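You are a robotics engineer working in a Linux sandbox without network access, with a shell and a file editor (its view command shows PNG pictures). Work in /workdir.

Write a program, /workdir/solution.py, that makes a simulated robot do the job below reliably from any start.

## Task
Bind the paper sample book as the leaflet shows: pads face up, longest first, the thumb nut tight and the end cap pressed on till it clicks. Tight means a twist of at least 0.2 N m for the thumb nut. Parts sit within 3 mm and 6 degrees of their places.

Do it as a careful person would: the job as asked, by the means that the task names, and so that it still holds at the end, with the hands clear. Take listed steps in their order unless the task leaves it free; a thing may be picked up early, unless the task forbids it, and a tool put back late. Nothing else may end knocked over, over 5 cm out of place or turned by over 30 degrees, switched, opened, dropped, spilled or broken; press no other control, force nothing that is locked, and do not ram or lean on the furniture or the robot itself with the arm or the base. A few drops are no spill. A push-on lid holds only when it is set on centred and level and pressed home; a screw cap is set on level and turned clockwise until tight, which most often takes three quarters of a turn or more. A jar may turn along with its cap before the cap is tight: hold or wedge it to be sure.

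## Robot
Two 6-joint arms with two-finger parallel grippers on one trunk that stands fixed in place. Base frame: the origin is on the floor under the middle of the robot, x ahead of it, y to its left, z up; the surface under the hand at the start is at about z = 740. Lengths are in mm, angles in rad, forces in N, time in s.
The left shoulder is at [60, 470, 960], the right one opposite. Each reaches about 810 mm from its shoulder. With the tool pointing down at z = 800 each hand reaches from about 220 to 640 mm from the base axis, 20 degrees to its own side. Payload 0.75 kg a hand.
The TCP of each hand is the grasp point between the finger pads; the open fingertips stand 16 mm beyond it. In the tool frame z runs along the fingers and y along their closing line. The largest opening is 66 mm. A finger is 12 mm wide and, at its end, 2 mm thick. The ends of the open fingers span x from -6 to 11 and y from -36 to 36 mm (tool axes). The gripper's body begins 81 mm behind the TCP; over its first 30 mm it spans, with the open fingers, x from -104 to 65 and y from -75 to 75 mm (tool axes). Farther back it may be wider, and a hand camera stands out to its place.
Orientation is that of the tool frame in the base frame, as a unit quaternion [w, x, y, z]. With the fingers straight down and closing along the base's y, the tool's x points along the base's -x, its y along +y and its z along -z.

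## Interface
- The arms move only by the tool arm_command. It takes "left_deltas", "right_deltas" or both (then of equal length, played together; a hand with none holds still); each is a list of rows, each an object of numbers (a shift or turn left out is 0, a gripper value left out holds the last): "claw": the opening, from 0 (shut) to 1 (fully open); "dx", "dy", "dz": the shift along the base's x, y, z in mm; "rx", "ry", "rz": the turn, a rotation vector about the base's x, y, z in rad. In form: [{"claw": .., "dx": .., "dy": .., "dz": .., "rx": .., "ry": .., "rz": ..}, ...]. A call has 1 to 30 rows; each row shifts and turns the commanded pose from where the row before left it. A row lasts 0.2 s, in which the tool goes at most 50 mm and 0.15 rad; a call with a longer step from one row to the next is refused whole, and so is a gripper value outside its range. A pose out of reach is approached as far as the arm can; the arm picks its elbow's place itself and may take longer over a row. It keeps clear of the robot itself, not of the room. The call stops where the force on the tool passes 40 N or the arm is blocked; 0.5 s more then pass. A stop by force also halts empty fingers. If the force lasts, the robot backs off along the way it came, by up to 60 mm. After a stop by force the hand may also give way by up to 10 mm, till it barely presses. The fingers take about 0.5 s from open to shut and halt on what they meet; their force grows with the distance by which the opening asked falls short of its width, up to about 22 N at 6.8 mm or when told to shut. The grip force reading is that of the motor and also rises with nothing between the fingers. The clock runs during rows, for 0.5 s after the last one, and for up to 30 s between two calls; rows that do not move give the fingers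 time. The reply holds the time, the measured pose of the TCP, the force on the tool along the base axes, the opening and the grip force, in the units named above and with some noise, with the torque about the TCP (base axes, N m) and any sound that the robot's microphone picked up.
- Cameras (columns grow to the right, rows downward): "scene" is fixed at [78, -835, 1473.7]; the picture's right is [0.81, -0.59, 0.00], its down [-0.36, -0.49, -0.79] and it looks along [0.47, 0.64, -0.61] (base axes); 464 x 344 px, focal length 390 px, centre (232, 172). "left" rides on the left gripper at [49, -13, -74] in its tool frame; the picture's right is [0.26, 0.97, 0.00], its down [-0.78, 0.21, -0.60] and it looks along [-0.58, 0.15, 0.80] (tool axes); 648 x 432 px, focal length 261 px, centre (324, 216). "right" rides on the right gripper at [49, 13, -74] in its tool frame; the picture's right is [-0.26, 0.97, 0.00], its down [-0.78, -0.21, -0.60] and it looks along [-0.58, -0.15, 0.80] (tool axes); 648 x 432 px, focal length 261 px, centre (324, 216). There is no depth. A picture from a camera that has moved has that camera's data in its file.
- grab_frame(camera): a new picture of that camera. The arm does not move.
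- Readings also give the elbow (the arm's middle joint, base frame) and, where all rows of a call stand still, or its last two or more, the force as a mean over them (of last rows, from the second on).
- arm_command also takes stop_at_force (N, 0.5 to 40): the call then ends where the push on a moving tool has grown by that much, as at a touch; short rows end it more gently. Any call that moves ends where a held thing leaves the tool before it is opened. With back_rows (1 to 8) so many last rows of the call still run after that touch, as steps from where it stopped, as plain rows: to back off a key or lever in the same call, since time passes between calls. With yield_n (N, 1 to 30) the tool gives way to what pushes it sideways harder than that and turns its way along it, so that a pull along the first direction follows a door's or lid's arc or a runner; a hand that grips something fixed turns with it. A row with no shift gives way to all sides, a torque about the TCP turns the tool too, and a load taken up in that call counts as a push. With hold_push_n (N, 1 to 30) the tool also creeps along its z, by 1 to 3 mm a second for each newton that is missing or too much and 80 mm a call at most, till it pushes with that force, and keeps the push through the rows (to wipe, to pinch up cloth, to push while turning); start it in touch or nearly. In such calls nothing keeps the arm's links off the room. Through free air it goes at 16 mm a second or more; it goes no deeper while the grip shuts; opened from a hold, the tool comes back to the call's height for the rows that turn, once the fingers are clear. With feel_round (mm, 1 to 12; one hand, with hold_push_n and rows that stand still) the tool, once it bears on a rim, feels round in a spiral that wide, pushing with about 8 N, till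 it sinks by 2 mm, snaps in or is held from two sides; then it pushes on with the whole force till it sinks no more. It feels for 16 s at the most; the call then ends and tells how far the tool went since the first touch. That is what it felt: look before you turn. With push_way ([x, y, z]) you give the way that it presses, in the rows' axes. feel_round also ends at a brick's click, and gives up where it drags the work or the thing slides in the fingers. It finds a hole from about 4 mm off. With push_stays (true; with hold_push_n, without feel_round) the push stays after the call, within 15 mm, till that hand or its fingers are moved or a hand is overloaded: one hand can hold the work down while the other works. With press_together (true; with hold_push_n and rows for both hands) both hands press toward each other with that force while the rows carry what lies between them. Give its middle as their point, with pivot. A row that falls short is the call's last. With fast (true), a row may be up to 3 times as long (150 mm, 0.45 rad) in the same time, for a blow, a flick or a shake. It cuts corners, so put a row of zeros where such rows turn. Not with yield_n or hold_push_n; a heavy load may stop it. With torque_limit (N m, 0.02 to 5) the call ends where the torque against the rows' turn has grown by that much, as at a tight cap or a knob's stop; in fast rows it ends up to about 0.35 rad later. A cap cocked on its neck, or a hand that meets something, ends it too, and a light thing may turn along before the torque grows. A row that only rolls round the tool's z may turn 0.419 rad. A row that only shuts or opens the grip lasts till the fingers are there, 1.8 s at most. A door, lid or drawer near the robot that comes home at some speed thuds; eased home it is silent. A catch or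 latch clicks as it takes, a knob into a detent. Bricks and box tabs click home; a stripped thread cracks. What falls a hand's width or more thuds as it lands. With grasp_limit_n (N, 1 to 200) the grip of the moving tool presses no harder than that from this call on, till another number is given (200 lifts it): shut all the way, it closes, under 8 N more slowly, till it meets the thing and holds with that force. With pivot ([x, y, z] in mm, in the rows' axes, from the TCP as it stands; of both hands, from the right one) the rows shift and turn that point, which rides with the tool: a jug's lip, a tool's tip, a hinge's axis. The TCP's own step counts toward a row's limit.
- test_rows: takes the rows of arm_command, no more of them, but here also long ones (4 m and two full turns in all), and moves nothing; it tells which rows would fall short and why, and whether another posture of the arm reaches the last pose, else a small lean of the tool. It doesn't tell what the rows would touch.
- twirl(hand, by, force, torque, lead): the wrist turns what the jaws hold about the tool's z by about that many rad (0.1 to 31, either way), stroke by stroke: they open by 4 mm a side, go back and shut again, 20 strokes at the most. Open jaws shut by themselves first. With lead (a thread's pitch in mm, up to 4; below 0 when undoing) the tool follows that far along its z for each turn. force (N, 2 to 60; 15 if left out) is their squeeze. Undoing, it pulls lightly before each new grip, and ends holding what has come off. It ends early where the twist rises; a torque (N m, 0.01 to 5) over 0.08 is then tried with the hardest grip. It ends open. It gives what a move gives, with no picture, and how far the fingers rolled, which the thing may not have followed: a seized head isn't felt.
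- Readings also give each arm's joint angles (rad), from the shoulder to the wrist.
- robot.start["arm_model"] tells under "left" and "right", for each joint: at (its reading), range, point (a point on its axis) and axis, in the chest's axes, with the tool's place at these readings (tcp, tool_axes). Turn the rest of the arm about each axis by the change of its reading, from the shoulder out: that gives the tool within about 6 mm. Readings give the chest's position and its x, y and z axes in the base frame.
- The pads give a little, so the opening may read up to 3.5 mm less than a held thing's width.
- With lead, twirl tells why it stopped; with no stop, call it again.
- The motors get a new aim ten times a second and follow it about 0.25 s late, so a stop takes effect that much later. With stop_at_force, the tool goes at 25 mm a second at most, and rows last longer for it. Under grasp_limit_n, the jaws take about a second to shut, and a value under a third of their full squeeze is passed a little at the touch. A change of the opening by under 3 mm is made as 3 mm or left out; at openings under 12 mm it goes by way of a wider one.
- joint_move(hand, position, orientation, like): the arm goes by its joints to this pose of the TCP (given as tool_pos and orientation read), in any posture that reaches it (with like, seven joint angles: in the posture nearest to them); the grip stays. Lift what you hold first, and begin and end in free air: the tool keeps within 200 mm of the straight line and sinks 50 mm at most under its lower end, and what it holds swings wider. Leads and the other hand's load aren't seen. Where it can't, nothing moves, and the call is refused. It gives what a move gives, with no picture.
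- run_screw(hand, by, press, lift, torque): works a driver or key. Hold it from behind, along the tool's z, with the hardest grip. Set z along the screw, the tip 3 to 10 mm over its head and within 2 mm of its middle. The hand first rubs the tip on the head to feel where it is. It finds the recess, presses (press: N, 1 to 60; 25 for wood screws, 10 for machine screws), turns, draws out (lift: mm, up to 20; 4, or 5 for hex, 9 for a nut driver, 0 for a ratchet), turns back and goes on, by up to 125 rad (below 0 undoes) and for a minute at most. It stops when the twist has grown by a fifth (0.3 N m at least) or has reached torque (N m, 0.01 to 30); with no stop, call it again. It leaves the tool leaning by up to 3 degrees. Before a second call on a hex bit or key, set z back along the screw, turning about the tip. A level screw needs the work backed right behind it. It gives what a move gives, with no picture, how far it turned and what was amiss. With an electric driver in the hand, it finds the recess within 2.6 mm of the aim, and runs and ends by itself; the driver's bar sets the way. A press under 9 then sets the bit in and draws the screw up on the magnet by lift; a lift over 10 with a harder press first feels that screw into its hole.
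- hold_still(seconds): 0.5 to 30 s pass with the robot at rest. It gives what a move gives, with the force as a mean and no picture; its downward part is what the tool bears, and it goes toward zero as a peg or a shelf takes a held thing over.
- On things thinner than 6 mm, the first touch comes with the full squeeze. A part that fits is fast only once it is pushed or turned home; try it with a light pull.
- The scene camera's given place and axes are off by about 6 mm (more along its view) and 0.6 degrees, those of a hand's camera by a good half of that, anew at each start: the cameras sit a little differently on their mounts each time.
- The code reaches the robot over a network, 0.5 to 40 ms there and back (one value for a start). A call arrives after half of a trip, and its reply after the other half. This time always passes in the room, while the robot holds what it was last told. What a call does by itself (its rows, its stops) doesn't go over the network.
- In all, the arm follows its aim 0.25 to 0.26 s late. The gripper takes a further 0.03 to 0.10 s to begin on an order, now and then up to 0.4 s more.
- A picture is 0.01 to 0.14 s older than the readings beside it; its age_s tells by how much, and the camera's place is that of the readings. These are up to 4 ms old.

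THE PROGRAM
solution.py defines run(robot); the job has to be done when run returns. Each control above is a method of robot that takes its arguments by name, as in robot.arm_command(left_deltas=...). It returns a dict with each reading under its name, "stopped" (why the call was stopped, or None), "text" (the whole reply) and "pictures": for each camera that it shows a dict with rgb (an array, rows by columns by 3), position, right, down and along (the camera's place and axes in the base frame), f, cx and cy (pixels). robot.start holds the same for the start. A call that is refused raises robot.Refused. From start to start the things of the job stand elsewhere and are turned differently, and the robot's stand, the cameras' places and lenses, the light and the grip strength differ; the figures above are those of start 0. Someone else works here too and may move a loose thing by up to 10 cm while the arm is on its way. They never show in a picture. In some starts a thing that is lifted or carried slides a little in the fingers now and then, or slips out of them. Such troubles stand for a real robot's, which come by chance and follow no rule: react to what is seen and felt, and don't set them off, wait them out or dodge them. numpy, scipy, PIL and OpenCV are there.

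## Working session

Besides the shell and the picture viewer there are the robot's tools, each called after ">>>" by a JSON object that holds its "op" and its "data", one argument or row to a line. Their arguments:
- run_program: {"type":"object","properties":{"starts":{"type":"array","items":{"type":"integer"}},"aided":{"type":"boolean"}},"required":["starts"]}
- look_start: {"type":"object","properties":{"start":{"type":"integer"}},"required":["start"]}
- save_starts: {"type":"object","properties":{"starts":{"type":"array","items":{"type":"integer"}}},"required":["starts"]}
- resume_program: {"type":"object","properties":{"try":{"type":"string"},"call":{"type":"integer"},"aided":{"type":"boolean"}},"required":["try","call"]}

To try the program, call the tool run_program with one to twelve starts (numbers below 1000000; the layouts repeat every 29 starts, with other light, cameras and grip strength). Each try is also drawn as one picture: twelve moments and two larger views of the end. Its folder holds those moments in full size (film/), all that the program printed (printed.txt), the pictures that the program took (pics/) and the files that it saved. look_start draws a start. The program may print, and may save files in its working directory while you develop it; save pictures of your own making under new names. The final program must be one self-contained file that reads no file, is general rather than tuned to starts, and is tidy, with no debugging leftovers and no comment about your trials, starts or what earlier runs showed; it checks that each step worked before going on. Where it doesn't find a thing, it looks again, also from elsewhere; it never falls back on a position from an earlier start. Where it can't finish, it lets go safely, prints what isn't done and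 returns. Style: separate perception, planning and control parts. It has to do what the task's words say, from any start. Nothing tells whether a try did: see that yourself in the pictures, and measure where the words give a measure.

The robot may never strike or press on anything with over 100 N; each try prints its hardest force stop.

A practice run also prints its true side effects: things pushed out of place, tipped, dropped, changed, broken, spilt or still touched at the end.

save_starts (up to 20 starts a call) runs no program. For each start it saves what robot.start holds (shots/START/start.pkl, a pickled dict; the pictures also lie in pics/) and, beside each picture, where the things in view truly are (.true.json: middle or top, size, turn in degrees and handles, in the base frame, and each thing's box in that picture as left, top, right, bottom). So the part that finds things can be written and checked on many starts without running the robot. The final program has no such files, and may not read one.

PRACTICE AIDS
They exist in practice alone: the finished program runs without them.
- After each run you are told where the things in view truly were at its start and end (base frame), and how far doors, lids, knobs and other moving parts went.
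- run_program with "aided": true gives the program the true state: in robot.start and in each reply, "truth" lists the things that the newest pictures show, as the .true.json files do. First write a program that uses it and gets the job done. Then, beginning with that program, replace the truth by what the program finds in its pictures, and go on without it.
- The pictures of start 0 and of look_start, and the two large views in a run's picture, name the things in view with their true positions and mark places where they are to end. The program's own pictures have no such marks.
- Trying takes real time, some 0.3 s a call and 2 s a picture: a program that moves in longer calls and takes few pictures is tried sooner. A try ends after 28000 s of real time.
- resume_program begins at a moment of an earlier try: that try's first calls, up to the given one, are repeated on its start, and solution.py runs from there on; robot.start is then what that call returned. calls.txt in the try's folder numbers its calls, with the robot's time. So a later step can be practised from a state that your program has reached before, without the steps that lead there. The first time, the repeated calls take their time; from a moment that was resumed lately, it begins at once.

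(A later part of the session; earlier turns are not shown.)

```bash
cd /workdir && cat src/p30_perception.py
```

```text
# =============================================================================
# Perception: pictures of the hand cameras, and things fitted to their edges.
# =============================================================================

# Silhouette of a finger in the tool frame (y counts outward from the jaw's face):
# start, end, outward direction and number of samples of each straight piece.
FINGER_OUTLINE = [((7.65, 2.2, 15.8), (16.6, 21.0, -28.0), (1.0, 0.0, 0.0), 24),
                  ((6.5, 0.08, 15.5), (0.0, -0.07, 15.2), (0.0, -1.0, 0.2), 6),
                  ((-2.2, 0.08, 14.5), (-22.2, 5.65, -40.56), (-1.0, 0.0, 0.0), 24)]
FINGERTIP = np.array([2.5, 0.0, 15.5])
EDGE_NOISE = 0.7  # px, with room for errors that neighbouring samples share
OUTLINE, FOOT, CREASE, HOLE = range(4)


@dataclass
class Edges:
    """Samples of a thing's edges in its own frame."""
    points: np.ndarray
    tangents: np.ndarray
    outward: np.ndarray
    kinds: np.ndarray
    solids: np.ndarray
    weights: np.ndarray

    @staticmethod
    def joined(pieces):
        def column(k, shape):
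            return np.concatenate([np.broadcast_to(p[k], (len(p[0]),) + shape) for p in pieces])
        return Edges(*(column(k, (3,) if k < 3 else ()) for k in range(6)))

    @property
    def outline(self):
        return (self.kinds <= FOOT) & (self.solids == 0)

    def only(self, which):
        return Edges(*(column[which] for column in vars(self).values()))


def edges_of(thing, eye, focal):
    """The edges that a thing shows to an eye, which is given in the thing's frame."""
    pieces = []
    for k, solid in enumerate(thing.solids):
        top, bottom = solid.rim + solid.high[2] * UP, solid.rim + solid.low[2] * UP
        normals, tangents = solid.normals, np.cross(UP, solid.normals)
        facing = ((eye - top) * normals).sum(axis=1)
        side_pixels = (solid.high[2] - solid.low[2]) * facing * focal / ((eye - top) ** 2).sum(axis=1)
        far, near = facing <= 0, (facing > 0) & (k == 0)
        wide = (side_pixels > 3.5) & (solid.bevel == 0.0)
        top += solid.bevel * (unit(np.cross(tangents, eye - top)) - normals - UP)
        pieces += [(top[far], tangents[far], normals[far], OUTLINE, k, solid.weights[far]),
                   (bottom[near], tangents[near], -UP, FOOT, k, 0.2 * solid.weights[near]),
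                   (top[wide], tangents[wide], normals[wide], CREASE, k, 0.5 * solid.weights[wide])]
        if solid.round:
            heights = np.arange(solid.low[2] + 1.5, solid.high[2] - solid.bevel, 2.5)
            for sign in (1.0, -1.0):
                side = sign * unit(np.cross(UP, eye - solid.middle))
                flank = solid.middle * [1, 1, 0] + solid.high[1] * side + heights[:, None] * UP
                pieces.append((flank, UP, side, OUTLINE, k, min(1.0, 15.0 / len(flank))))
    ring = circle(16)
    for x in thing.holes:
        pieces.append((thing.bore * ring + [x, 0.0, thing.body.high[2]], np.cross(UP, ring), -ring, HOLE, 0, 1.0))
    edges = Edges.joined(pieces)
    if thing.labelled:
        edges = edges.only((edges.points[:, 0] < thing.body.high[0] - 1.0) | (edges.kinds != CREASE))
    return edges


def finger_edges(opening):
    pieces = []
    for mirror in (np.array([1.0, 1.0, 1.0]), np.array([1.0, -1.0, 1.0])):
        for start, end, outward, count in FINGER_OUTLINE:
            points = np.linspace(start, end, count + 4)[2:-2] + [0.0, opening / 2, 0.0]
            pieces.append((points * mirror, unit(np.subtract(end, start)) * mirror, outward * mirror, OUTLINE, 0, 1.0))
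    return Edges.joined(pieces)


class View:
    """What a hand camera at a given pose can see."""

    def __init__(self, shot, camera):
        self.camera = camera
        self.focal = shot["f"]
        self.centre = np.array([shot["cx"], shot["cy"]]) - 0.5
        self.clear = np.zeros(shot["rgb"].shape[:2], np.uint8)
        self.clear[4:-4, 4:-4] = 1

    @property
    def eye(self):
        return self.camera[:3, 3]

    def project(self, points):
        seen = carry(inverse(self.camera), points)
        return self.focal * seen[..., :2] / np.maximum(seen[..., 2:], 1.0) + self.centre

    def cast(self, pixels, z):
        """Where the pixels' rays meet the level z."""
        rays = np.c_[(pixels - self.centre) / self.focal, np.ones(len(pixels))] @ self.camera[:3, :3].T
        return self.eye + rays * ((z - self.eye[2]) / np.minimum(rays[:, 2:], -0.02))

    def mask_fingers(self, tool, opening):
        (tip, top, _, _), _, (corner, bottom, _, _) = FINGER_OUTLINE
        outline = np.array([np.add(top, 0.55 * np.subtract(top, tip)), tip, corner, bottom]) + [0.0, opening / 2, 0.0]
        hidden = np.zeros_like(self.clear)
        for mirror in (1.0, -1.0):
            pixels = self.project(carry(tool, outline * [1.0, mirror, 1.0]))
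            beyond = [pixels[-1] + [0, 500], pixels[0] + [0, 900]]
            cv2.fillPoly(hidden, [np.vstack([pixels, beyond]).round().astype(np.int32)], 1)
        self.clear &= 1 - cv2.dilate(hidden, np.ones((7, 7), np.uint8))

    def shows(self, points, others=()):
        """Which points are in the picture and not behind the fingers or other (thing, pose) pairs."""
        pixels = np.clip(self.project(points).round(), 0, np.array(self.clear.shape[::-1]) - 1).astype(int)
        shown = self.clear[pixels[:, 1], pixels[:, 0]] > 0
        for thing, T in others:
            own = inverse(T)
            for solid in thing.solids:
                shown &= ~solid.hides(carry(own, self.eye), carry(own, points))
        return shown

    def edges(self, thing, T, screens):
        """The edges of a thing at T that are in view, and their share of its outline."""
        edges = edges_of(thing, carry(inverse(T), self.eye), self.focal)
        shown = self.shows(carry(T, edges.points), screens(T))
        return edges.only(shown), shown[edges.outline].mean()

    def normals(self, edges, T):
        """The edges' pixels, and the outward normals there."""
        at = self.project(carry(T, edges.points))
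        across = unit(self.project(carry(T, edges.points + 0.2 * edges.tangents)) - at)[:, ::-1] * [1.0, -1.0]
        outward = self.project(carry(T, edges.points + 0.2 * edges.outward)) - at
        return at, across * np.sign((outward * across).sum(axis=1))[:, None]

    def sensitivity(self, points, normals, T):
        """How far edge points move along their normals in the picture as the pose T is nudged."""
        seen = carry(inverse(self.camera), points)
        depth = np.maximum(seen[:, 2:], 1.0)
        slopes = np.c_[normals, -(normals * seen[:, :2]).sum(axis=1, keepdims=True) / depth] * self.focal / depth
        slopes = slopes @ self.camera[:3, :3].T
        return np.c_[slopes, np.cross(points - T[:3, 3], slopes)]

    def doubt(self, thing, T, screens):
        """How poorly this view would place a level thing at T, or the stand's tall post's tip, in mm."""
        edges, share = self.edges(thing, T, screens)
        centre = T @ shift(z=TALL_POST * thing.is_stand)
        J = self.sensitivity(carry(T, edges.points), self.normals(edges, T)[1], centre)
        weights = edges.weights * np.where(edges.solids > 0, 0.3, 1.0) / EDGE_NOISE ** 2
        prior = np.diag(np.array([10.0, 10.0, 2.0, 0.015, 0.015, 0.001 if thing.body.round else 0.1]) ** -2.0)
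        spread = np.diag(np.linalg.inv(J.T @ (J * weights[:, None]) + prior))
        return np.sqrt(spread[:2].sum() + 0.1 * spread[2] + 30.0 ** 2 * spread[5]) + 0.5 * (1.0 - share) ** 2


class Picture(View):
    """A hand camera's picture, scaled so that the bare table reads 1 in each channel."""

    def __init__(self, shot, camera, white):
        super().__init__(shot, camera)
        self.image = cv2.GaussianBlur(shot["rgb"].astype(np.float32), (0, 0), 0.6) / white

    def balance(self):
        """Scales the picture by the table's colour in it, where enough of that shows; gives the factor."""
        pixels = np.argwhere(self.clear[::4, ::4])[:, ::-1] * 4
        spots = self.cast(pixels, TABLE)[:, :2]
        pixels = pixels[((spots > WORK_AREA[0] + 50) & (spots < WORK_AREA[1] - 130)).all(axis=1)]
        if self.eye[2] < TABLE + 260.0 or len(pixels) < 1500:
            return np.ones(3, np.float32)
        colours = self.image[pixels[:, 1], pixels[:, 0]]
        light = colours.mean(axis=1)
        table = np.median(colours[light > 0.7 * np.percentile(light, 90)], axis=0)
        self.image /= table
        return table

    def colours(self, pixels):
        grid = pixels.reshape(len(pixels), -1, 2).astype(np.float32)
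        found = cv2.remap(self.image, grid, None, cv2.INTER_LINEAR, borderMode=cv2.BORDER_REPLICATE)
        return found.reshape(pixels.shape[:-1] + (3,))

    def trace(self, edges, colours, T, reach):
        """Looks across each edge for a change of colour: normals, places along them, and which were found."""
        at, across = self.normals(edges, T)
        steps = np.arange(-reach - 2.5, reach + 2.51, 0.5)
        line = at[:, None] + steps[:, None] * across[:, None]
        along = across[:, ::-1] * [1.0, -1.0] * np.where(edges.kinds == HOLE, 0.3, 1.0)[:, None]
        profile = sum(self.colours(line + k * along[:, None]) for k in (-1, 0, 1)) / 3
        like = np.zeros(profile.shape[:2])
        for k, colour in enumerate(colours):
            like[edges.solids == k] = colour.likeness(profile[edges.solids == k])
        change = length(profile[:, 2:] - profile[:, :-2])
        before, peak, after = change[:, 2:-4], change[:, 3:-3], change[:, 4:-2]
        inside, outside = like[:, :-8], like[:, 8:] * (edges.kinds <= FOOT)[:, None]
        steps = steps[4:-4]
        merit = (np.minimum(peak, 0.15) * ((peak >= before) & (peak > after)) * (0.05 + inside) * (1.0 - 0.7 * outside)
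                 * np.exp(-0.5 * (steps / reach) ** 2))
        best = np.arange(len(at)), merit.argmax(axis=1)
        bend = np.minimum((before - 2 * peak + after)[best], -1e-6)
        offsets = steps[best[1]] + np.clip(0.25 * (before - after)[best] / bend, -0.25, 0.25)
        return across, (at * across).sum(axis=1) + offsets, (merit[best] > 0.004) & (peak[best] > 0.02)

    def align(self, edges_at, colours, guess, prior, reaches, ragged=0.0):
        """Moves a pose, of which a guess and its information are given, till its edges lie on the picture's."""
        T = guess
        for reach in reaches:
            edges = edges_at(T)
            if len(edges.points) < 8:
                return None
            normals, places, found = self.trace(edges, colours, T, reach)
            for scale in np.maximum(0.35 + ragged, reach * np.array([0.4, 0.25, 0.15, 0.1])):
                points = carry(T, edges.points)
                misses = places - (self.project(points) * normals).sum(axis=1)
                J = self.sensitivity(points, normals, T)
                weights = found * edges.weights / (1.0 + (misses / scale) ** 2) / max(EDGE_NOISE, 2 * scale) ** 2
                information = J.T @ (J * weights[:, None])
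                pull = J.T @ (weights * misses)
                step = np.linalg.solve(information + prior, pull - prior @ difference(T, guess))
                T = nudged(T, step)
        matched = found & (np.abs(misses) < np.where(edges.kinds == FOOT, 1.8, 0.9) + ragged)
        return Sighting(T, information, pull - information @ step, edges, matched)

    def fit(self, thing, guess, spread, screens, axes=np.eye(3)):
        """Fits a thing within a spread, in the given axes, of a guess; screens gives what may hide it at a pose."""
        slack = 1.5 * min(12.0, max(spread[:3])) + 0.4 * max(spread[3:]) * thing.size[0] * (not thing.body.round)
        scale = self.focal / length(guess[:3, 3] - self.eye)
        reach, ragged = np.clip(slack * scale, 3.0, 18.0), thing.body.knurl * scale
        reaches = [r for r in (reach, reach / 2, reach / 4) if r >= 3.0] + [2.0 + ragged] * 2
        colours = [solid.colour for solid in thing.solids]
        root = np.kron(np.eye(2), axes) / spread
        sighting = self.align(lambda T: self.edges(thing, T, screens)[0], colours, guess, root @ root.T, reaches, ragged)
        return sighting and self.judge(thing, sighting, screens)

    def judge(self, thing, sighting, screens):
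        """Rates a fit by its outline, its colour, and its holes or posts."""
        body, edges, T = thing.body, sighting.edges, sighting.pose
        others = screens(T)
        face = carry(T, thing.face())
        face = face[np.all([self.shows(face + 2.5 * way, others) for way in circle(4)], axis=0)]
        if edges.outline.sum() < 8 or len(face) < 3 * (not thing.is_stand):
            return None
        fill = body.colour.likeness(self.colours(self.project(face))).mean() if len(face) > 2 else 1.0
        rim = edges.points[edges.outline]
        around = carry(T, rim + 5.0 * unit((rim - body.middle) / thing.size * [1, 1, 0.3]))
        sighting.spill = body.colour.likeness(self.colours(self.project(around))).mean()
        sighting.share = self.edges(thing, T, screens)[1]
        sighting.score = sighting.matched[edges.outline].mean() * min(1.0, fill / 0.8)
        marks = [sighting.matched[edges.solids > 0].mean()] if (edges.solids > 0).sum() >= 10 else []
        for x in thing.holes:
            spots = carry(T, np.vstack([1.5 * circle(4), 7.0 * circle(8)]) + [x, 0.0, body.high[2]])
            if self.shows(spots[:4], others).all():
                colours = np.log(self.colours(self.project(spots)) + 0.03)
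                marks.append(min(1.0, np.median(length(colours[:4] - np.median(colours[4:], axis=0))) / 0.6))
        plain = not (thing.holes or thing.is_stand)
        sighting.marks = (sighting.score * (1.0 - sighting.spill)) ** 3 if plain else min(marks, default=0.0)
        return sighting

    def guesses(self, thing, body, purity):
        """Rough poses for a thing, from the patches that have the colour of one of its solids."""
        size = body.high - body.low
        z = TABLE + BASE if thing.is_stand else TABLE if body.round else (TABLE + REST) / 2
        mask = ((body.colour.likeness(cv2.blur(self.image, (3, 3))) > purity) & self.clear).astype(np.uint8)
        mask = cv2.morphologyEx(mask, cv2.MORPH_OPEN, np.ones((3, 3), np.uint8))
        for contour in cv2.findContours(mask, cv2.RETR_EXTERNAL, cv2.CHAIN_APPROX_NONE)[0]:
            spots = self.cast(contour[:, 0], z + body.low[2] + 0.7 * size[2])[:, :2].astype(np.float32)
            centre, sides, angle = cv2.minAreaRect(spots)
            filled = cv2.contourArea(cv2.convexHull(spots)) / size[:2].prod()
            if not (0.22 < filled < 2.5 and (WORK_AREA[0] < centre).all() and (centre < WORK_AREA[1]).all()):
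                continue
            for quarter in range(1 if body.round else 4):
                slack = size[:2] - (sides[::-1] if quarter % 2 else sides)
                if (slack < -10.0 - 0.25 * size[:2] - body.round * size[2]).any():
                    continue
                middle = level(*centre, z, np.radians(angle) + quarter * np.pi / 2)
                for dx, dy in product(*([0.0] if gap < 12.0 else [-gap / 2, gap / 2] for gap in slack)):
                    yield middle @ shift(dx - body.middle[0], dy)

    def search(self, thing, screens, share):
        """The best sure sighting of a thing, with that share of it in view, anywhere in the picture."""
        spread = [14.0, 14.0, 20.0] + [0.2 if thing is PLATE else 0.05] * 2 + [0.08]
        for purity, body in product((0.5, 0.9), thing.solids[:1] + thing.solids[3:]):
            sure = []
            for guess in self.guesses(thing, body, purity):
                if self.edges(thing, guess, screens)[1] > share - 0.15:
                    sighting = self.fit(thing, guess, spread, screens)
                    if sighting and sighting.sure and sighting.share > share and abs(sighting.pose[2, 3] - guess[2, 3]) < 45.0:
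                        sure.append(sighting)
            if sure:
                return max(sure, key=lambda sighting: sighting.merit)
        return None

    def rails(self):
        """Points on the wooden rests in the picture."""
        wood = cv2.erode(((WOOD.likeness(cv2.blur(self.image, (3, 3))) > 0.5) & self.clear).astype(np.uint8), None)
        spots = self.cast(np.argwhere(wood[::2, ::2])[:, ::-1] * 2, REST - 1.0)
        return np.unique(np.round(spots / 3.0) * 3.0, axis=0) * [1, 1, 0] + REST * UP

    def fit_fingers(self, tool, opening):
        edges = finger_edges(opening)
        return self.align(lambda T: edges.only(self.shows(carry(T, edges.points))), [BLACK], tool,
                          np.diag(np.repeat([3.0, 0.006], 3) ** -2.0), (45, 30, 15, 8, 4, 2, 2))


@dataclass
class Sighting:
    pose: np.ndarray
    information: np.ndarray  # what the edges alone tell about the pose
    pull: np.ndarray  # which way they would move it still
    edges: Edges
    matched: np.ndarray
    share: float = 0.0  # of its outline that is in view
    score: float = 0.0  # for its outline and its colour
    spill: float = 0.0  # how much of its colour there is outside it
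    marks: float = 0.0  # for its holes or posts

    @property
    def merit(self):
        return self.score * (0.3 + 0.7 * self.marks) * (1.0 - self.spill)

    @property
    def fair(self):
        """Good enough for a thing that was expected there."""
        return self.score > 0.55 and self.share > 0.12

    @property
    def sure(self):
        return self.score * (1.0 - self.spill) > 0.55 and self.share > 0.3 and self.marks > 0.45


class Floor:
    """A map of where the table has been seen bare."""

    CELL = 4.0

    def __init__(self):
        xs, ys = (np.arange(a - 60.0, b, self.CELL) for a, b in WORK_AREA.T)
        self.cells = np.stack(np.broadcast_arrays(xs[:, None], ys[None], TABLE), axis=-1)
        self.bare = np.zeros(self.cells.shape[:2], np.uint8)
        self.seen_from = np.full(self.bare.shape, 620.0)

    def note(self, picture):
        distance = length(self.cells - picture.eye)
        better = picture.shows(self.cells.reshape(-1, 3)).reshape(distance.shape) & (distance < self.seen_from)
        self.bare[better] = BARE.likeness(picture.colours(picture.project(self.cells)))[better] > 0.4
        self.seen_from[better] = distance[better]

    def index(self, points):
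        cell = ((points[..., :2] - self.cells[0, 0, :2]) / self.CELL).round().astype(int)
        return tuple(np.clip(cell[..., k], 0, self.bare.shape[k] - 1) for k in (0, 1))

    def room(self, points, obstacles):
        """Distance from each point to the nearest place that is not bare or holds an obstacle."""
        free = cv2.medianBlur(self.bare, 3)
        free[self.index(obstacles)] = 0
        return self.CELL * cv2.distanceTransform(free, cv2.DIST_L2, 5)[self.index(points)]
```

```bash
cd /workdir && cat src/p40_world.py src/p45_eyes.py
```

```text
class World:
    """Where the things are and how the arms truly stand: one Kalman filter, fed with sightings.

    Each arm has the errors of Chain.corrected; the last six change as the arm moves about.
    """

    ARM_SPREAD = np.array([0.02, 0.03, 0.03, 0.05, 0.03, 0.07] + [4.0] * 3 + [0.012, 0.012, 0.0] + [2.0] * 2
                          + [0.4] * 3 + [0.002] * 3 + [0.45] * 3 + [0.003] * 3)
    UNKNOWN = np.array([60.0] * 3 + [0.6] * 3)
    MODEL_ERROR = np.array([0.1] * 3 + [0.0015] * 3)

    def __init__(self, chains):
        self.nominal = chains
        self.errors = {hand: np.zeros(26) for hand in chains}
        self.mounts = {}
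        self.postures = {}
        self.poses = {}
        self.slots = {hand: np.arange(26) + 26 * k for k, hand in enumerate(chains)}
        self.slots.update({thing: np.arange(6) + 26 * len(chains) + 6 * k for k, thing in enumerate(THINGS)})
        self.P = np.diag(np.r_[np.tile(self.ARM_SPREAD, len(chains)), np.tile(self.UNKNOWN, len(THINGS))] ** 2)

    def chain(self, hand):
        return self.nominal[hand].corrected(self.errors[hand])

    def camera(self, hand):
        return self.chain(hand).tool(self.postures[hand]) @ self.mounts[hand]

    def moved(self, hand, q):
        """The arm looks from a new posture: what was learned about the last spot fades."""
        keep = np.exp(-length(q - self.postures.get(hand, q)) / 0.8 - 0.03)
        self.postures[hand] = q
        local = self.slots[hand][20:]
        self.errors[hand][20:] *= keep
        self.P[local] *= keep
        self.P[:, local] *= keep
        self.P[local, local] += (1.0 - keep ** 2) * self.ARM_SPREAD[20:] ** 2

    def put(self, thing, T, spread):
        """Starts anew with a thing at about this pose."""
        slot = self.slots[thing]
        self.poses[thing] = T
        self.P[slot], self.P[:, slot] = 0.0, 0.0
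        self.P[slot, slot] = np.square(spread)

    def loosen(self, thing, spread):
        slot = self.slots[thing]
        self.P[slot, slot] += np.square(spread)

    def forget(self, thing):
        self.poses.pop(thing, None)

    def dependence(self, hand, thing, T):
        """How the pose in which a thing appears to the camera depends on the filter's state."""
        q = self.postures[hand]
        held = inverse(self.chain(hand).tool(q)) @ T
        H = np.zeros((6, len(self.P)))
        H[:, self.slots[thing]] = np.eye(6)
        for column, step in zip(self.slots[hand], np.eye(26) * 1e-4):
            H[:, column] = -1e4 * difference(self.nominal[hand].corrected(self.errors[hand] + step).tool(q) @ held, T)
        return H

    def spread(self, hand, thing):
        H = self.dependence(hand, thing, self.poses[thing])
        return np.sqrt(np.diag(H @ self.P @ H.T))

    def correct(self, H, surprise, R, gate=np.inf):
        """A Kalman step, unless the surprise is beyond the gate."""
        S = H @ self.P @ H.T + R
        if surprise @ np.linalg.solve(S, surprise) > gate:
            return False
        gain = np.linalg.solve(S, H @ self.P).T
        step = gain @ surprise
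        self.P -= gain @ H @ self.P
        self.P = (self.P + self.P.T) / 2
        for hand in self.errors:
            self.errors[hand] += step[self.slots[hand]]
        for thing in self.poses:
            self.poses[thing] = nudged(self.poses[thing], step[self.slots[thing]])
        return True

    def observe(self, hand, thing, sighting):
        """Takes in a sighting; where it contradicts what was known, the thing has moved."""
        noise = np.linalg.inv(sighting.information + np.diag(self.UNKNOWN ** -2.0))
        R = noise + np.diag(self.MODEL_ERROR ** 2)
        H = self.dependence(hand, thing, sighting.pose)
        seen = sighting.pose
        if thing in self.poses and (thing.body.round or thing is PLATE):
            self.poses[thing] = thing.twin(self.poses[thing], seen)
        if thing not in self.poses or not self.correct(
                H, difference(seen, self.poses[thing]) + noise @ sighting.pull, R, 45.0):
            local = self.slots[hand][20:]
            self.P[local, local] += (thing in self.poses) * (2.0 * self.ARM_SPREAD[20:]) ** 2
            self.put(thing, seen, self.UNKNOWN)
            self.correct(H, noise @ sighting.pull, R)
        for known in self.poses:
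            self.settle(known)

    def settle(self, thing):
        """A thing that may well lie level on the table or on a rest does so, and the stand always."""
        slot, rows = self.slots[thing], np.eye(len(self.P))
        gate = np.inf if thing is STAND else 14.0
        if self.P[slot[3], slot[3]] > 0.002 ** 2:
            tilt = np.cross(self.poses[thing][:3, 2], UP)
            tilt *= slope(self.poses[thing]) / max(length(tilt), 1e-9)
            if not self.correct(rows[slot[3:5]], tilt[:2], np.eye(2) * 0.001 ** 2, gate):
                return
        z, variance = self.poses[thing][2, 3], self.P[slot[2], slot[2]]
        if variance > 0.2 ** 2 and (variance < 2.5 ** 2 or thing is STAND):
            floor = TABLE + BASE if thing is STAND else REST if z > (TABLE + REST) / 2 else TABLE
            self.correct(rows[slot[2:3]], np.array([floor - z]), np.eye(1) * 0.15 ** 2, gate)


class Eyes:
    """Takes pictures and keeps the world up to date: loose things, held parts and bound ones."""

    def __init__(self, robot, world, arms):
        self.robot, self.world, self.arms = robot, world, arms
        self.bound = {}  # part: its pose on the stand
        self.floor = Floor()
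        self.shots, self.whites = {}, {}
        for hand, arm in arms.items():
            shot = self.shots[hand] = robot.start["pictures"][hand]
            white = np.percentile(shot["rgb"][:150], 70, axis=(0, 1)).astype(np.float32)
            picture = Picture(shot, from_axes([shot["right"], shot["down"], shot["along"]], shot["position"]), white)
            self.whites[hand] = [white * picture.balance()]
            world.mounts[hand] = inverse(picture.fit_fingers(arm.tool(), arm.opening).pose) @ picture.camera

    def places(self):
        """All known (thing, pose) pairs."""
        poses = dict(self.world.poses)
        if STAND in poses:
            poses.update({part: poses[STAND] @ T for part, T in self.bound.items()})
        poses.update({arm.held: arm.tool() @ arm.grip for arm in self.arms.values() if arm.held})
        return list(poses.items())

    def look_of(self, thing):
        slabs = [part for part in self.bound if part in SLABS]
        return loaded_stand(slabs[-1]) if thing is STAND and slabs else thing

    def screens(self, thing, arm, tool=None):
        """Gives, for a pose of the thing, the things that may hide it from this arm's camera."""
        fixed = [(arm.held, (arm.tool() if tool is None else tool) @ arm.grip)] if arm.held not in (None, thing) else []
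        if thing is STAND:
            return lambda T: fixed + [(part, T @ seat) for part, seat in self.bound.items()]
        fixed += [(other, T) for other, T in self.places() if other is not thing and (other is STAND or other in self.bound)]
        return lambda T: fixed

    def view(self, arm):
        view = View(self.shots[arm.hand], arm.tool() @ self.world.mounts[arm.hand])
        view.mask_fingers(arm.tool(), arm.opening)
        return view

    def picture(self, arm):
        hand = arm.hand
        arm.come_to_rest()
        shot = self.robot.grab_frame(camera=hand)["pictures"][hand]
        self.world.moved(hand, arm.q)
        white = np.median(self.whites[hand], axis=0)
        picture = Picture(shot, self.world.camera(hand), white)
        picture.mask_fingers(arm.tool(), arm.opening)
        if not arm.held:
            self.whites[hand].append(white * picture.balance())
        return picture

    def expected(self, arm, picture, thing):
        """A fit of a thing near where it is thought to be."""
        spread = self.world.spread(arm.hand, thing) + np.array([2.0] * 3 + [0.01] * 3)
        return picture.fit(self.look_of(thing), self.world.poses[thing], np.minimum(spread, [12.0] * 3 + [0.15] * 3),
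                           self.screens(thing, arm))

    def accept(self, arm, picture, thing, sighting):
        self.world.observe(arm.hand, thing, sighting)
        picture.camera = self.world.camera(arm.hand)

    def locate(self, arm, picture, thing, strict=False):
        """Looks for a loose thing, first where it was and then, if it should show there, in the whole picture."""
        look, sighting = self.look_of(thing), None
        if thing in self.world.poses:
            if picture.shows(carry(self.world.poses[thing], thing.body.rim)).mean() < (0.6 if strict else 0.1):
                return False
            sighting = self.expected(arm, picture, thing)
        if not (sighting and (sighting.sure or sighting.score > 0.85)):
            elsewhere = picture.search(look, self.screens(thing, arm), 0.8 if strict and look is thing else 0.3)
            sighting = max(filter(None, [sighting, elsewhere]), key=lambda s: s.merit, default=None)
        if not (sighting and (sighting.sure if strict else sighting.fair)):
            return False
        self.accept(arm, picture, thing, sighting)
        return True

    def survey(self, arm, picture, things):
        for thing in things:
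            if thing not in self.bound and all(thing is not other.held for other in self.arms.values()):
                self.locate(arm, picture, thing, strict=True)

    def follow_stand(self, arm, picture):
        """Takes in where the stand has got to, as far as it shows beside a part on its posts."""
        self.world.loosen(STAND, [0.7, 0.7, 0.0, 0.0, 0.0, 0.01])
        sighting = self.expected(arm, picture, STAND)
        if sighting and sighting.fair and sighting.score > 0.8:
            self.accept(arm, picture, STAND, sighting)

    def measure_grip(self, arm, picture):
        """Finds how the held part sits in the fingers; only a clearly better fit shows that it has slid or turned."""
        part, tool = arm.held, arm.tool()
        pivot = tool @ shift(*FINGERTIP)
        kept, slid = [0.3] * 3 + [0.005] * 3, [2.5, 0.8, 2.5, 0.015, 0.02 if part.body.round else 0.06, 0.015]
        trials = [(np.zeros(3), kept), (np.zeros(3), slid)]
        if not part.body.round:
            trials += [((0.0, pitch, 0.0), slid) for pitch in (0.2, -0.2, 0.45, -0.45)]
            trials += [(yaw * arm.grip[:3, 2], [2.5, 1.5, 2.5, 0.04, 0.06, 0.04]) for yaw in (0.06, -0.06, 0.14, -0.14)]
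        best = None
        for turn, spread in trials:
            guess = pivot @ pose(rotation(turn)) @ inverse(pivot) @ tool @ arm.grip
            sighting = picture.fit(part, guess, spread, self.screens(part, arm), tool[:3, :3])
            if sighting and sighting.score > (best.score + 0.08 if best else 0.0):
                best = sighting
            if best and best.score > (0.92 if spread is kept else 0.8):
                break
        if best and best.fair:
            arm.grip = inverse(tool) @ best.pose
        return bool(best and best.fair)

    def on_stand(self, arm, picture, part, guess, spread):
        """The pose in the stand's frame in which a part is seen near a guess, if it is."""
        stand = self.world.poses[STAND]
        sighting = picture.fit(part, stand @ guess, spread, self.screens(part, arm))
        return inverse(stand) @ sighting.pose if sighting and sighting.score > 0.45 else None
```

```bash
cd /workdir && cat src/p50_planning.py
```

```text
# =============================================================================
# Planning: grasps, clearance, routes for the parts, and places to look from.
# =============================================================================

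FULL_OPENING = 66.0
DOWN = pose(np.diag([-1.0, 1.0, -1.0]))  # fingers straight down, the camera toward -x
TIP_CORNERS = np.array([[7.7, 0.0, 15.8], [-2.5, 0.0, 15.0]])
HAND_BODY = np.array([[-104.0, -75.0, -220.0], [65.0, 75.0, -81.0]])
CAMERA_BODY = np.array([[45.0, -40.0, -81.0], [72.0, 40.0, -68.0]])
HOVER = 45.0
NUT_GRIP = 20.5  # height of the TCP over the nut's underside as it is turned


@dataclass
class Grasp:
    tool: np.ndarray  # in the part's frame, as the fingers come down
    held: np.ndarray  # the same, once they have shut and the part has turned flat against them
    width: float
    opening: float
    cost: float
    binding: bool  # whether the part can go on the posts in this grasp


def grasps_for(part):
    """Edge grasps: the tool leans about its closing line, away from the camera's side if positive."""
    body, (long, wide, _), middle = part.body, part.size, part.body.middle[2]
    if body.round:
        holds = [(0.0, turn, wide, True) for turn in np.arange(24) * np.pi / 12]
    else:
        spots = [3.0, POST_PITCH / 2] + ([] if part is PLATE else [body.middle[0], body.high[0] - 14.0])
        holds = [(x, turn, wide, x in spots[:2]) for x in spots for turn in (0.0, np.pi)]
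        holds += [(body.middle[0], turn, long, False) for turn in (-np.pi / 2, np.pi / 2) if long < 60.0]
    twists = [0.0] if body.round else [0.0, -0.17, 0.17]
    floor = max(2.0, body.low[2] - 0.5) if body.round else 0.3
    grasps = []
    for (x, turn, width, binding), lean, twist in product(holds, np.arange(-0.8, 0.7, 0.2).round(1), twists):
        span = (width + 10.0 * abs(np.sin(twist))) / np.cos(twist)
        if span > FULL_OPENING - 5.0:
            continue
        aslant = spin(1, lean) @ DOWN @ shift(0.0 if body.round else -FINGERTIP[0])
        back = (floor - middle - carry(aslant, TIP_CORNERS)[:, 2].min()) / np.cos(lean)
        held, tool = (shift(x, 0.0, middle) @ spin(2, turn + extra) @ aslant @ shift(z=-back) for extra in (0, twist))
        cost = 2.0 * (lean - 0.2 * (not body.round)) ** 2 + 8.0 * abs(twist) + abs(x - body.middle[0]) / 60.0
        binding &= twist == 0.0 and (lean == 0.0 if body.round else abs(lean) < 0.5)
        grasps.append(Grasp(tool, held, width, min(FULL_OPENING, span + 18.0), cost, binding))
    return grasps


def strain(chain, tools):
    """How near tool poses come to the arm's limits and singularities; infinite beyond them."""
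    q, spare = chain.solve(tools)
    room = np.minimum(q - chain.limits[:, 0], chain.limits[:, 1] - q)
    room[..., 4] = np.minimum(room[..., 4], q[..., 4] - 0.2)
    cost = np.exp(-np.maximum(room, 0.0) / 0.15).sum(axis=-1) + np.exp(-np.maximum(spare, 0.0) / 30.0) + 0.2 * q[..., 3] ** 2
    return np.where((room.min(axis=-1) > 0.025) & (spare > 3.0) & (np.abs(q[..., 3]) < 2.0), cost, np.inf)


def clearance(tools, opening, points, shut=None, load=None):
    """Least distance from the hand at these poses to the points, the table and the leaflet at its back.

    The fingers count from their opening to shut; load is a held part and its pose in the tool frame.
    """
    tools = tools.reshape(-1, 4, 4)
    corners = np.array(list(product(*HAND_BODY.T)) + list(product(*CAMERA_BODY.T)))
    if load:
        corners = np.vstack([corners, carry(load[1], np.array(list(product(*zip(load[0].body.low, load[0].body.high)))))])
    corners = corners @ tools[:, :3, :3].transpose(0, 2, 1) + tools[:, None, :3, 3]
    height = corners[..., 2] - TABLE
    least = np.minimum(height, 0.8 * (735.0 + 0.7 * height - corners[..., 0])).min(axis=1)
    if len(points) == 0:
        return least

    def outside(box, spots):
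        return np.maximum(box[0] - spots, spots - box[1]).max(axis=-1)

    seen = (points.astype(np.float32) - tools[:, None, :3, 3]) @ tools[:, :3, :3]
    x, y, back = seen[..., 0], np.abs(seen[..., 1]), FINGERTIP[2] - seen[..., 2]
    inner = np.reshape(opening if shut is None else shut, (-1, 1)) / 2
    outer = np.reshape(opening, (-1, 1)) / 2 + 3.0
    fingers = np.max([-back, -3.0 - 0.36 * back - x, x - 8.0 - 0.2 * back, inner - y, y - outer - 0.43 * back], axis=0)
    gaps = [fingers, outside(HAND_BODY, seen), outside(CAMERA_BODY, seen)]
    if load:
        gaps.append(load[0].body.outside(carry(inverse(load[1]), seen)))
    return np.minimum(least, np.min(gaps, axis=(0, 2)))


def backed(tools, distance):
    return tools @ shift(z=-distance)


def sight(target, turn, lean, distance, angle=0.3):
    """A tool pose whose camera has the target at a distance, and at an angle from the fingers' direction."""
    ahead = np.array([49.0 - distance * np.sin(angle), 0.0, -75.0 + distance * np.cos(angle)])
    return shift(*target) @ spin(2, turn) @ spin(1, lean) @ DOWN @ shift(*-ahead)


def release_height(part, grip=None):
    """A part is let go just over its seat, with the fingertips clear of that and the hand clear of the tall post."""
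    tips = 0.0 if grip is None else carry(inverse(grip), TIP_CORNERS)[:, 2].min()
    return max(SEATS[part] + 1.5, 8.0) + max(0.0, -tips)


@dataclass
class Route:
    hand: str
    grasp: Grasp
    cost: float
    spot: np.ndarray = None  # where the part is put down on its way; None if it goes to the posts


class Planner:
    def __init__(self, world, eyes):
        self.world, self.eyes = world, eyes
        self.grasps = {part: grasps_for(part) for part in PARTS + [POST]}

    def obstacles(self, without=(), near=None, within=260.0):
        places = [(thing, T) for thing, T in self.eyes.places() if thing not in without]
        points = np.vstack([carry(T, solid.skin()) for thing, T in places for solid in thing.solids] + [np.zeros((0, 3))])
        return points if near is None else points[length(points[:, :2] - near[:2]) < within]

    def pick_costs(self, hand, part, T, rails=np.zeros((0, 3)), touch=True):
        """What each of a part's grasps costs a hand where the part lies at T."""
        chain, grasps = self.world.chain(hand), self.grasps[part]
        tools = T @ np.array([grasp.tool for grasp in grasps])
        costs = strain(chain, tools) + 0.3 * strain(chain, backed(tools, HOVER)) + [grasp.cost for grasp in grasps]
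        fit = np.flatnonzero(np.isfinite(costs))
        if len(fit) and touch:
            openings, widths = np.array([[grasps[k].opening, grasps[k].width] for k in fit]).T
            rails = rails[rails[:, 2] > carry(T, part.body.rim)[:, 2].min() + 3.0]
            room = clearance(tools[fit], openings, np.vstack([self.obstacles([part], T[:3, 3]), rails]), widths)
            costs[fit] += np.where(room > 1.0, 4.0 * np.exp(-np.maximum(room, 0.0) / 4.0), 20.0 - 2.0 * room)
            costs[fit[room < -4.0]] = np.inf
        return costs

    def bind_costs(self, hand, part, stand):
        """What it costs a hand to bring a part down the posts in each of its grasps."""
        chain, grasps = self.world.chain(hand), self.grasps[part]
        held = np.array([grasp.held for grasp in grasps])
        costs = np.where([grasp.binding for grasp in grasps], 0.0, np.inf)
        for height in (release_height(part), TALL_POST + 25.0):
            if part.body.round:
                costs += strain(chain, self.upright(hand, carry(stand, height * UP) + held[0, 2, 3] * UP, 0.0))
            else:
                costs += strain(chain, stand @ shift(z=height) @ held)
        if not part.body.round:
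            costs += 1.5 * (held[:, 0, 0] > 0)  # the tall post is best seen on the camera's side
            costs += (held @ np.r_[FINGERTIP, 1.0])[:, 0] / 8.0  # a touch on the post tilts a part that is held far from it
        return costs

    def upright(self, hand, point, roll):
        """The tool straight down at a point, with its last joint at the given angle."""
        T = shift(*point) @ DOWN
        return T @ spin(2, roll - self.world.chain(hand).solve(T)[0][5])

    def can_bind(self, hand, stand):
        return all(np.isfinite(self.bind_costs(hand, part, stand)).any() for part in (SLABS[0], PLATE, NUT))

    def route(self, part, hands, rails=np.zeros((0, 3)), favoured=None):
        """The cheapest way for one of the hands to take a part to the posts, or else to a handier spot."""
        stand, T = self.world.poses[STAND], self.world.poses[part]
        bonus = [2.0 * (grasp is favoured) for grasp in self.grasps[part]]
        picks = {hand: self.pick_costs(hand, part, T, rails) - bonus for hand in hands}
        routes = []
        for hand in hands:
            costs = picks[hand] + self.bind_costs(hand, part, stand)
            routes.append(Route(hand, self.grasps[part][costs.argmin()], costs.min()))
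        if min(route.cost for route in routes) > 12.0:
            spots, spot_costs = self.spots(part)
            for hand in hands:
                for k in np.argsort(picks[hand])[:6]:
                    if np.isfinite(picks[hand][k]) and len(spots):
                        costs = spot_costs + strain(self.world.chain(hand), spots @ self.grasps[part][k].held)
                        costs += length(spots[:, :2, 3] - T[:2, 3]) / 500.0
                        routes.append(Route(hand, self.grasps[part][k], 8.0 + picks[hand][k] + costs.min(),
                                            spots[costs.argmin()]))
        best = min(routes, key=lambda route: route.cost)
        return best if np.isfinite(best.cost) else None

    def aside(self, arm):
        """A free spot on which the held part can be put down as it now sits in the fingers."""
        spots, costs = self.spots(arm.held)
        tools = spots @ inverse(arm.grip)
        costs = np.minimum(costs, 30.0) + strain(arm.chain, tools) + length(tools[:, :2, 3] - arm.tool()[:2, 3]) / 500.0
        return spots[costs.argmin()] if np.isfinite(costs).any() else None

    def spots(self, part):
        """Free places on the table from which a hand can bind the part, and their costs."""
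        body = part.body
        yaws = np.arange(12) * np.pi / 6
        spots = np.array([level(x, y, TABLE, yaw) for x in np.arange(260.0, 520.0, 24.0)
                          for y in np.arange(-480.0, 481.0, 24.0) for yaw in yaws]) @ shift(-body.middle[0])
        outline = body.skin()[::3] @ spots[:, :3, :3].transpose(0, 2, 1) + spots[:, None, :3, 3]
        room = self.eyes.floor.room(outline, self.obstacles([part])).min(axis=1)
        spots, room = spots[room > 22.0], room[room > 22.0]
        costs = np.full(len(spots), np.inf)
        if STAND not in self.world.poses:
            return spots, costs
        for hand in self.world.nominal:
            bind = self.bind_costs(hand, part, self.world.poses[STAND])
            for k in np.argsort(bind)[:1 if body.round else 4]:
                grasp = self.grasps[part][k]
                costs = np.minimum(costs, bind[k] + grasp.cost + strain(self.world.chain(hand), spots @ grasp.tool))
        costs += 4.0 * np.exp(-(room - 22.0) / 15.0)
        costs += 3.0 * np.exp(-(length(spots[:, :2, 3] - self.world.poses[STAND][:2, 3]) - 60.0) / 30.0)
        return spots, costs

    def pull(self, part):
        """For a part out of reach: a hand, its pose with the tips on the part's top, and the shift to make."""
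        T = self.world.poses[part]
        top = carry(T, part.body.middle + part.size[2] / 2 * UP)
        hand = min(self.world.nominal, key=lambda h: length(top - self.world.nominal[h].base[:3, 3]))
        chain = self.world.chain(hand)
        toward = unit((chain.base[:3, 3] - top) * [1, 1, 0])
        across = unit(T[:3, 1] * [1, 1, 0]) * np.sign(T[:3, 1] @ toward)
        way = across if part.labelled and across @ toward > 0.5 else toward
        far = next((d for d in np.arange(10.0, 110.0, 10.0)
                    if self.pick_costs(hand, part, shift(*d * way) @ T).min() < 6.0), 110.0)
        tools = np.array([shift(*top) @ spin(2, np.arctan2(-toward[1], -toward[0])) @ spin(1, lean) @ DOWN
                          @ shift(*-TIP_CORNERS[0]) for lean in np.arange(-0.3, -0.91, -0.05)])
        costs = strain(chain, tools) + strain(chain, shift(z=25.0) @ tools) + np.arange(len(tools)) * 0.1
        return (hand, tools[costs.argmin()], (far + 8.0) * way) if np.isfinite(costs.min()) else None

    def drag(self):
        """For a stand out of reach: a hand, its grasp on a post, the shift to make, and where the stand ends."""
        stand = self.world.poses[STAND]
        loose = self.obstacles([STAND, *self.eyes.bound], stand[:3, 3], 400.0)
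        outline = STAND.body.rim[::4]
        options = []
        for x, way in product((0.0, POST_PITCH), circle(24)):
            T, cost = stand, 0.0
            for step in range(1, 26):
                tail = carry(T, np.array([x + 120.0, 0.0, 0.0]))
                post = carry(stand, np.array([x, 0.0, 0.0])) + 8.0 * step * way
                T = level(*post, np.arctan2(*(tail - post)[1::-1])) @ shift(-x)
                spots = carry(T, outline)
                swept = spots[STAND.body.outside(carry(inverse(stand), spots)) > 12.0]
                cost += 0.1 + 0.03 * (self.eyes.floor.room(swept, loose) < 3.0).sum()
                if min(length(T[:2, 3] - chain.base[:2, 3]) for chain in self.world.nominal.values()) < 572.0:
                    options.append((cost + abs(wrap(heading(T) - heading(stand))), x, 8.0 * step * way, T))
                    break
        stack = max([20.0] + [T[2, 3] + part.size[2] + 3.0 for part, T in self.eyes.bound.items()])
        for _, x, step, T in sorted(options, key=lambda option: option[0])[:20]:
            if x > 0.0 and stack > SHORT_POST - 15.0:
                continue
            post, choices = stand @ shift(x, 0.0, stack), []
            for hand in self.world.nominal:
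                costs = self.pick_costs(hand, POST, post) + self.pick_costs(hand, POST, shift(*step) @ post, touch=False)
                choices.append((costs.min(), hand, self.grasps[POST][costs.argmin()]))
            cost, hand, grasp = min(choices, key=lambda choice: choice[0])
            if cost < 20.0:
                return hand, post @ grasp.tool, step, T
        return None

    def lifted(self, arm):
        """The tool pose that has a part just taken up in free air, off the posts if it hung on them."""
        tool, stand = arm.tool(), self.world.poses[STAND]
        posts = carry(inverse(tool @ arm.grip) @ stand, np.array([[0.0, 0.0, 0.0], [POST_PITCH, 0.0, 0.0]]))
        posts[:, 2] = 0.0
        if arm.held.body.outside(posts).min() < 0.0:
            return shift(z=stand[2, 3] + TALL_POST + 20.0 - (tool @ arm.grip)[2, 3]) @ tool
        for inward in (0.0, 6.0, 12.0):
            lifted = shift(*inward * unit(arm.chain.base[:2, 3] - tool[:2, 3]), 35.0) @ tool
            if np.isfinite(strain(arm.chain, lifted)):
                break
        return lifted

    @staticmethod
    def raised(chain, tool, z, spare=6.0):
        """A tool pose lifted to a height, and drawn in as far as it must be to stay within reach."""
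        T = shift(z=z - tool[2, 3]) @ tool
        T[:2, 3] += unit(chain.base[:2, 3] - T[:2, 3]) * max(0.0, spare - chain.solve(T)[1])
        return T

    def path(self, arm, goal):
        """Postures by which an arm gets to a goal posture without touching anything."""
        chain, points = arm.chain, self.obstacles([arm.held])
        load = arm.held and (arm.held, arm.grip)

        def room(a, b):
            count = int(np.abs(b - a).max() / 0.07) + 2
            tools = np.array([chain.tool(q) for q in np.linspace(a, b, count)])
            return clearance(tools, arm.opening, points, load=load).min()

        def high(q, z):
            T = chain.tool(q)
            if T[2, 3] > z - 10.0:
                return q
            up = chain.solve(self.raised(chain, T, z, 20.0))[0]
            return up if np.abs(up - q)[[3, 5]].max() < 0.8 else np.r_[up[:3], q[3:]]

        wanted = min(25.0, room(arm.q, arm.q) - 3.0, room(goal, goal) - 3.0)
        for z in (0.0, 840.0, 890.0, 930.0, 970.0, 1020.0):
            first, last = high(arm.q, z), high(goal, z)
            for way in ([first, goal], [last, goal], [first, last, goal]):
                way = [b for a, b in zip([arm.q] + way, way) if a is not b]
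                if all(room(a, b) >= wanted for a, b in zip([arm.q] + way, way)):
                    return way
        return way

    def views(self, arm, thing, near, tools=None, wide=False):
        """Tool poses from which a hand sees a thing well, the best and nearest to the pose near first."""
        chain, T = arm.chain, self.world.poses[thing]
        if tools is None:
            target = carry(T, np.array([14.0, 0.0, 50.0]) if thing is STAND else thing.body.middle)
            if near is not None and length(near[:2, 3] - target[:2]) < 90.0:
                target[:2] = (target[:2] + near[:2, 3]) / 2
            tools = np.array([sight(target, turn, lean, distance) for turn in np.arange(12) * np.pi / 6
                              for lean in (0.3, 0.0, -0.3) for distance in ((260.0, 330.0) if wide else (150.0, 200.0, 280.0))])
            tools = tools if near is None or wide else np.vstack([[backed(near, HOVER)], tools])
        q = arm.q if near is None else chain.solve(near)[0]
        costs = 0.1 * strain(chain, tools) + 0.1 * length((chain.solve(tools)[0] - q) * [2, 2, 2, 1, 1, 1])
        load = arm.held and (arm.held, arm.grip)
        points = self.obstacles([arm.held], T[:3, 3], 400.0)
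        view, rated = self.eyes.view(arm), []
        for k in np.argsort(costs)[:30]:
            if np.isfinite(costs[k]) and clearance(tools[k], arm.opening, points, load=load)[0] > 14.0:
                view.camera = tools[k] @ self.world.mounts[arm.hand]
                rated.append((costs[k] + view.doubt(self.eyes.look_of(thing), T, self.eyes.screens(thing, arm, tools[k])), k))
        return [tools[k] for _, k in sorted(rated)]

    def sweep(self, shifted=0.0):
        """Hands and tool poses from which the whole table is seen, strip by strip."""
        rows = (300.0, 400.0, 500.0, 600.0, 700.0)
        for hand, y, xs in (("left", 230.0, rows), ("right", -110.0, rows[::-1]), ("right", -460.0, rows)):
            for x in xs:
                target = np.array([x + shifted, y + shifted, TABLE])
                tools = np.array([sight(target, shifted / 150.0, lean, 410.0, 0.2) for lean in np.arange(0.2, -0.7, -0.1)])
                costs = strain(self.world.chain(hand), tools) + 0.15 * np.arange(len(tools))
                if np.isfinite(costs.min()):
                    yield hand, tools[costs.argmin()]
```

```bash
cd /workdir && cat src/p60_control.py
```

```text
# =============================================================================
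# Control: one soft arm, moved to true poses with its joints' friction made up for.
# =============================================================================

ROW_TIME = 0.2
# Per joint: how far the command lies beyond the joint at rest, and the half width of its friction band.
FRICTION = np.array([[0.0, 2.5], [-20.0, 18.0], [-5.0, 4.5], [0.0, 3.0], [-3.0, 3.5], [0.0, 3.0]]) * 1e-3
SLIP = np.array([1.5, 2.0, 3.5, 3.0, 3.5, 3.0]) * 1e-3  # how far from that a joint may come to rest


class Dropped(Exception):
    """The held part has left the fingers."""


class Arm:
    def __init__(self, robot, hand, world):
        self.robot, self.hand, self.world = robot, hand, world
        self.nominal = world.nominal[hand]
        self.held, self.grip = None, None  # the part in the fingers and its pose in the tool frame
        self.heard = ""
        self.lag = FRICTION.copy()
        self.lag_doubt = np.array([np.diag(d) ** 2 for d in ([2, 1], [8, 4], [4, 1.5], [2, 1], [3, 1], [2, 1])]) * 1e-6
        self.read(robot.start)
        self.command = self.nominal.tool(self.q)
        self.synced = False  # whether the robot's commanded pose is known to be that
        self.swaying = False

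    def read(self, reply):
        """Takes as joint angles those that best agree with both the read angles and the read tool pose."""
        w, x, y, z = reply[self.hand + "_orientation"]
        read = pose(Rotation.from_quat([x, y, z, w]).as_matrix(), reply[self.hand + "_tool_pos"])
        q = self.nominal.angles(reply[self.hand + "_joint angles"])
        weights = np.repeat([1 / 0.15, 1 / 0.0007], 3)
        A = np.vstack([self.nominal.jacobian(q) * weights[:, None], np.eye(6) / 0.0006])
        b = np.r_[difference(read, self.nominal.tool(q)) * weights, np.zeros(6)]
        self.q = q + np.linalg.lstsq(A, b, rcond=None)[0]
        self.opening = reply[self.hand + "_grip_width"]
        self.reply = reply
        self.heard += str(reply.get("heard", ""))

    def take(self, reply, guided=False):
        """Takes in the reply to a motion, which the robot may have guided by force; tells whether it ran through."""
        self.read(reply)
        if reply["stopped"] or guided:
            self.command, self.synced = self.nominal.tool(self.q), False
        if self.held and self.opening < min(self.held.size[:2]) - 8.0:
            raise Dropped(self)
        return not reply["stopped"]

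    @property
    def chain(self):
        return self.world.chain(self.hand)

    def tool(self):
        return self.chain.tool(self.q)

    def aim(self, q, way):
        return q + self.lag[:, 0] + way * self.lag[:, 1]

    def learn(self, aim, way):
        """Updates the friction model from where a free move has ended."""
        for j, doubt in enumerate(self.lag_doubt):
            doubt += np.diag([0.0005, 0.0]) ** 2
            if way[j]:
                h = np.array([1.0, way[j]])
                variance = h @ doubt @ h + SLIP[j] ** 2
                surprise = np.clip(aim[j] - self.q[j] - h @ self.lag[j], -3.0 * variance ** 0.5, 3.0 * variance ** 0.5)
                gain = doubt @ h / variance
                self.lag[j] += gain * surprise
                doubt -= np.outer(gain, h @ doubt)
        self.lag[:, 1] = np.clip(self.lag[:, 1], 0.4 * FRICTION[:, 1], 2.0 * FRICTION[:, 1])

    def swing(self, q, splits=2):
        """Goes by the joints to a posture; this also sets the commanded pose anew."""
        way = np.where(np.abs(q - self.q) > 0.02, np.sign(q - self.q), 0.0)
        aim = np.clip(self.aim(q, way), *self.nominal.limits.T)
        command, far = self.nominal.tool(aim), np.abs(q - self.q)[1:3].sum()
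        x, y, z, w = Rotation.from_matrix(command[:3, :3]).as_quat().tolist()
        try:
            reply = self.robot.joint_move(hand=self.hand, position=command[:3, 3].tolist(), orientation=[w, x, y, z],
                                          like=self.nominal.reading(aim))
        except self.robot.Refused:
            return splits > 0 and self.swing((self.q + q) / 2, splits - 1) and self.swing(q, splits - 1)
        self.command, self.synced, self.swaying = command, True, True
        self.lag_doubt[:, 0, 0] += (0.5 * SLIP) ** 2
        self.lag_doubt[1] += (0.015 * far) ** 2 * np.array([[1.0, -0.7], [-0.7, 1.0]])
        return self.take(reply)

    def come_to_rest(self):
        if self.swaying:
            self.swaying = False
            self.take(self.robot.hold_still(seconds=0.5))

    def relax(self, push=0.0):
        """Takes the load off the joints' friction, but for a share of it by which the shoulder pushes down."""
        self.follow([self.q], False, push * np.eye(6)[1])

    def move(self, goal, speed=80.0, free=True):
        """Moves the tool along a straight line; free tells that it should touch nothing."""
        chain, start = self.chain, self.tool()
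        gap = difference(goal, start)
        count = int(max(length(gap[:3]), 200.0 * length(gap[3:])) / (speed * ROW_TIME)) + 1
        self.follow([chain.solve(blend(start, goal, (k + 1) / count))[0] for k in range(count)], free)
        return difference(self.tool(), goal)

    def turn(self, turns, speed=30.0, free=True):
        """Turns some joints and leaves the others to their friction, which is the finest way to move."""
        count = int(length(self.chain.jacobian(self.q)[:3] @ turns) / (speed * ROW_TIME)) + 1
        self.follow(list(np.linspace(self.q, self.q + turns, count + 1)[1:]), free)

    def roll(self, angle, step=0.14, **options):
        """Turns the last joint's command on, and no other; tells whether nothing stopped it."""
        step = step if self.synced else min(step, 0.14)
        count = int(abs(angle) / step) + 1
        row = dict(zip(("rx", "ry", "rz"), (self.command[:3, 2] * angle / count).tolist()))
        self.command = self.command @ spin(2, angle)
        return self.send([row] * count + [{"dz": 0.0}], **options)

    def twist(self):
        """The torque with which what is held resists a clockwise turn."""
        return -np.dot(self.reply[self.hand + "_ft_torque"], self.nominal.tool(self.q)[:3, 2])

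    def press(self, force):
        """Pushes along the fingers for a while."""
        self.send([{"dz": 0.0}] * 12, hold_push_n=force)

    def feel_round(self):
        """Feels in a small spiral for the place where what is held sinks."""
        self.send([{"dz": 0.0}] * 3, hold_push_n=8.0, feel_round=4.0, push_way=[0.0, 0.0, -1.0])

    def lower(self, drop, speed=20.0):
        """Lowers the tool by the shoulder alone."""
        self.turn(np.eye(6)[1] * -drop / self.chain.jacobian(self.q)[2, 1], speed, free=False)

    def turns_to(self, goal, point):
        """Turns of the shoulder and the wrist that put a point of the tool, and its roll, as at a goal pose."""
        chain, q, joints = self.chain, self.q.copy(), [1, 3, 4, 5]
        for _ in range(3):
            tool, J = chain.tool(q), chain.jacobian(q)
            J[:3] += np.cross(J[3:].T, tool[:3, :3] @ point).T
            miss = np.r_[carry(goal, point) - carry(tool, point), difference(goal, tool)[5]]
            q[joints] += np.linalg.solve(J[[0, 1, 2, 5]][:, joints], miss)
        return q - self.q

    def follow(self, postures, free, sense=0.0):
        """Goes through postures, one a row; sense tells which way joints that stay are to push."""
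        if not self.synced:
            self.swing(self.q, 0)
        steps = np.diff([self.q] + postures, axis=0)
        ways = np.where(np.abs(steps) > 3e-4 / len(steps), np.sign(steps), sense)
        aims = [self.aim(self.q, 0.8 * ways[0])] + [self.aim(q, way) for q, way in zip(postures, ways)]
        rows = []
        for aim in aims:
            command = self.nominal.tool(aim)
            step = difference(command, self.command)
            parts = int(max(length(step[:3]) / 49.0, length(step[3:]) / 0.148)) + 1
            rows += [dict(zip(("dx", "dy", "dz", "rx", "ry", "rz"), (step / parts).tolist()))] * parts
            self.command = command
        ended = self.send(rows + [{"dz": 0.0}])
        if ended and free and self.synced and self.nominal.solve(self.command)[1] > 20.0:
            self.learn(aims[-1], ways[-1])

    def send(self, rows, **options):
        """Plays rows; tells whether all of them ran."""
        self.swaying = False
        return all(self.take(self.robot.arm_command(**{self.hand + "_deltas": rows[first:first + 30]}, **options),
                             "hold_push_n" in options) for first in range(0, len(rows), 30))

    def set_opening(self, opening):
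        self.send([{"claw": float(np.clip(opening / FULL_OPENING, 0.0, 1.0))}])
```

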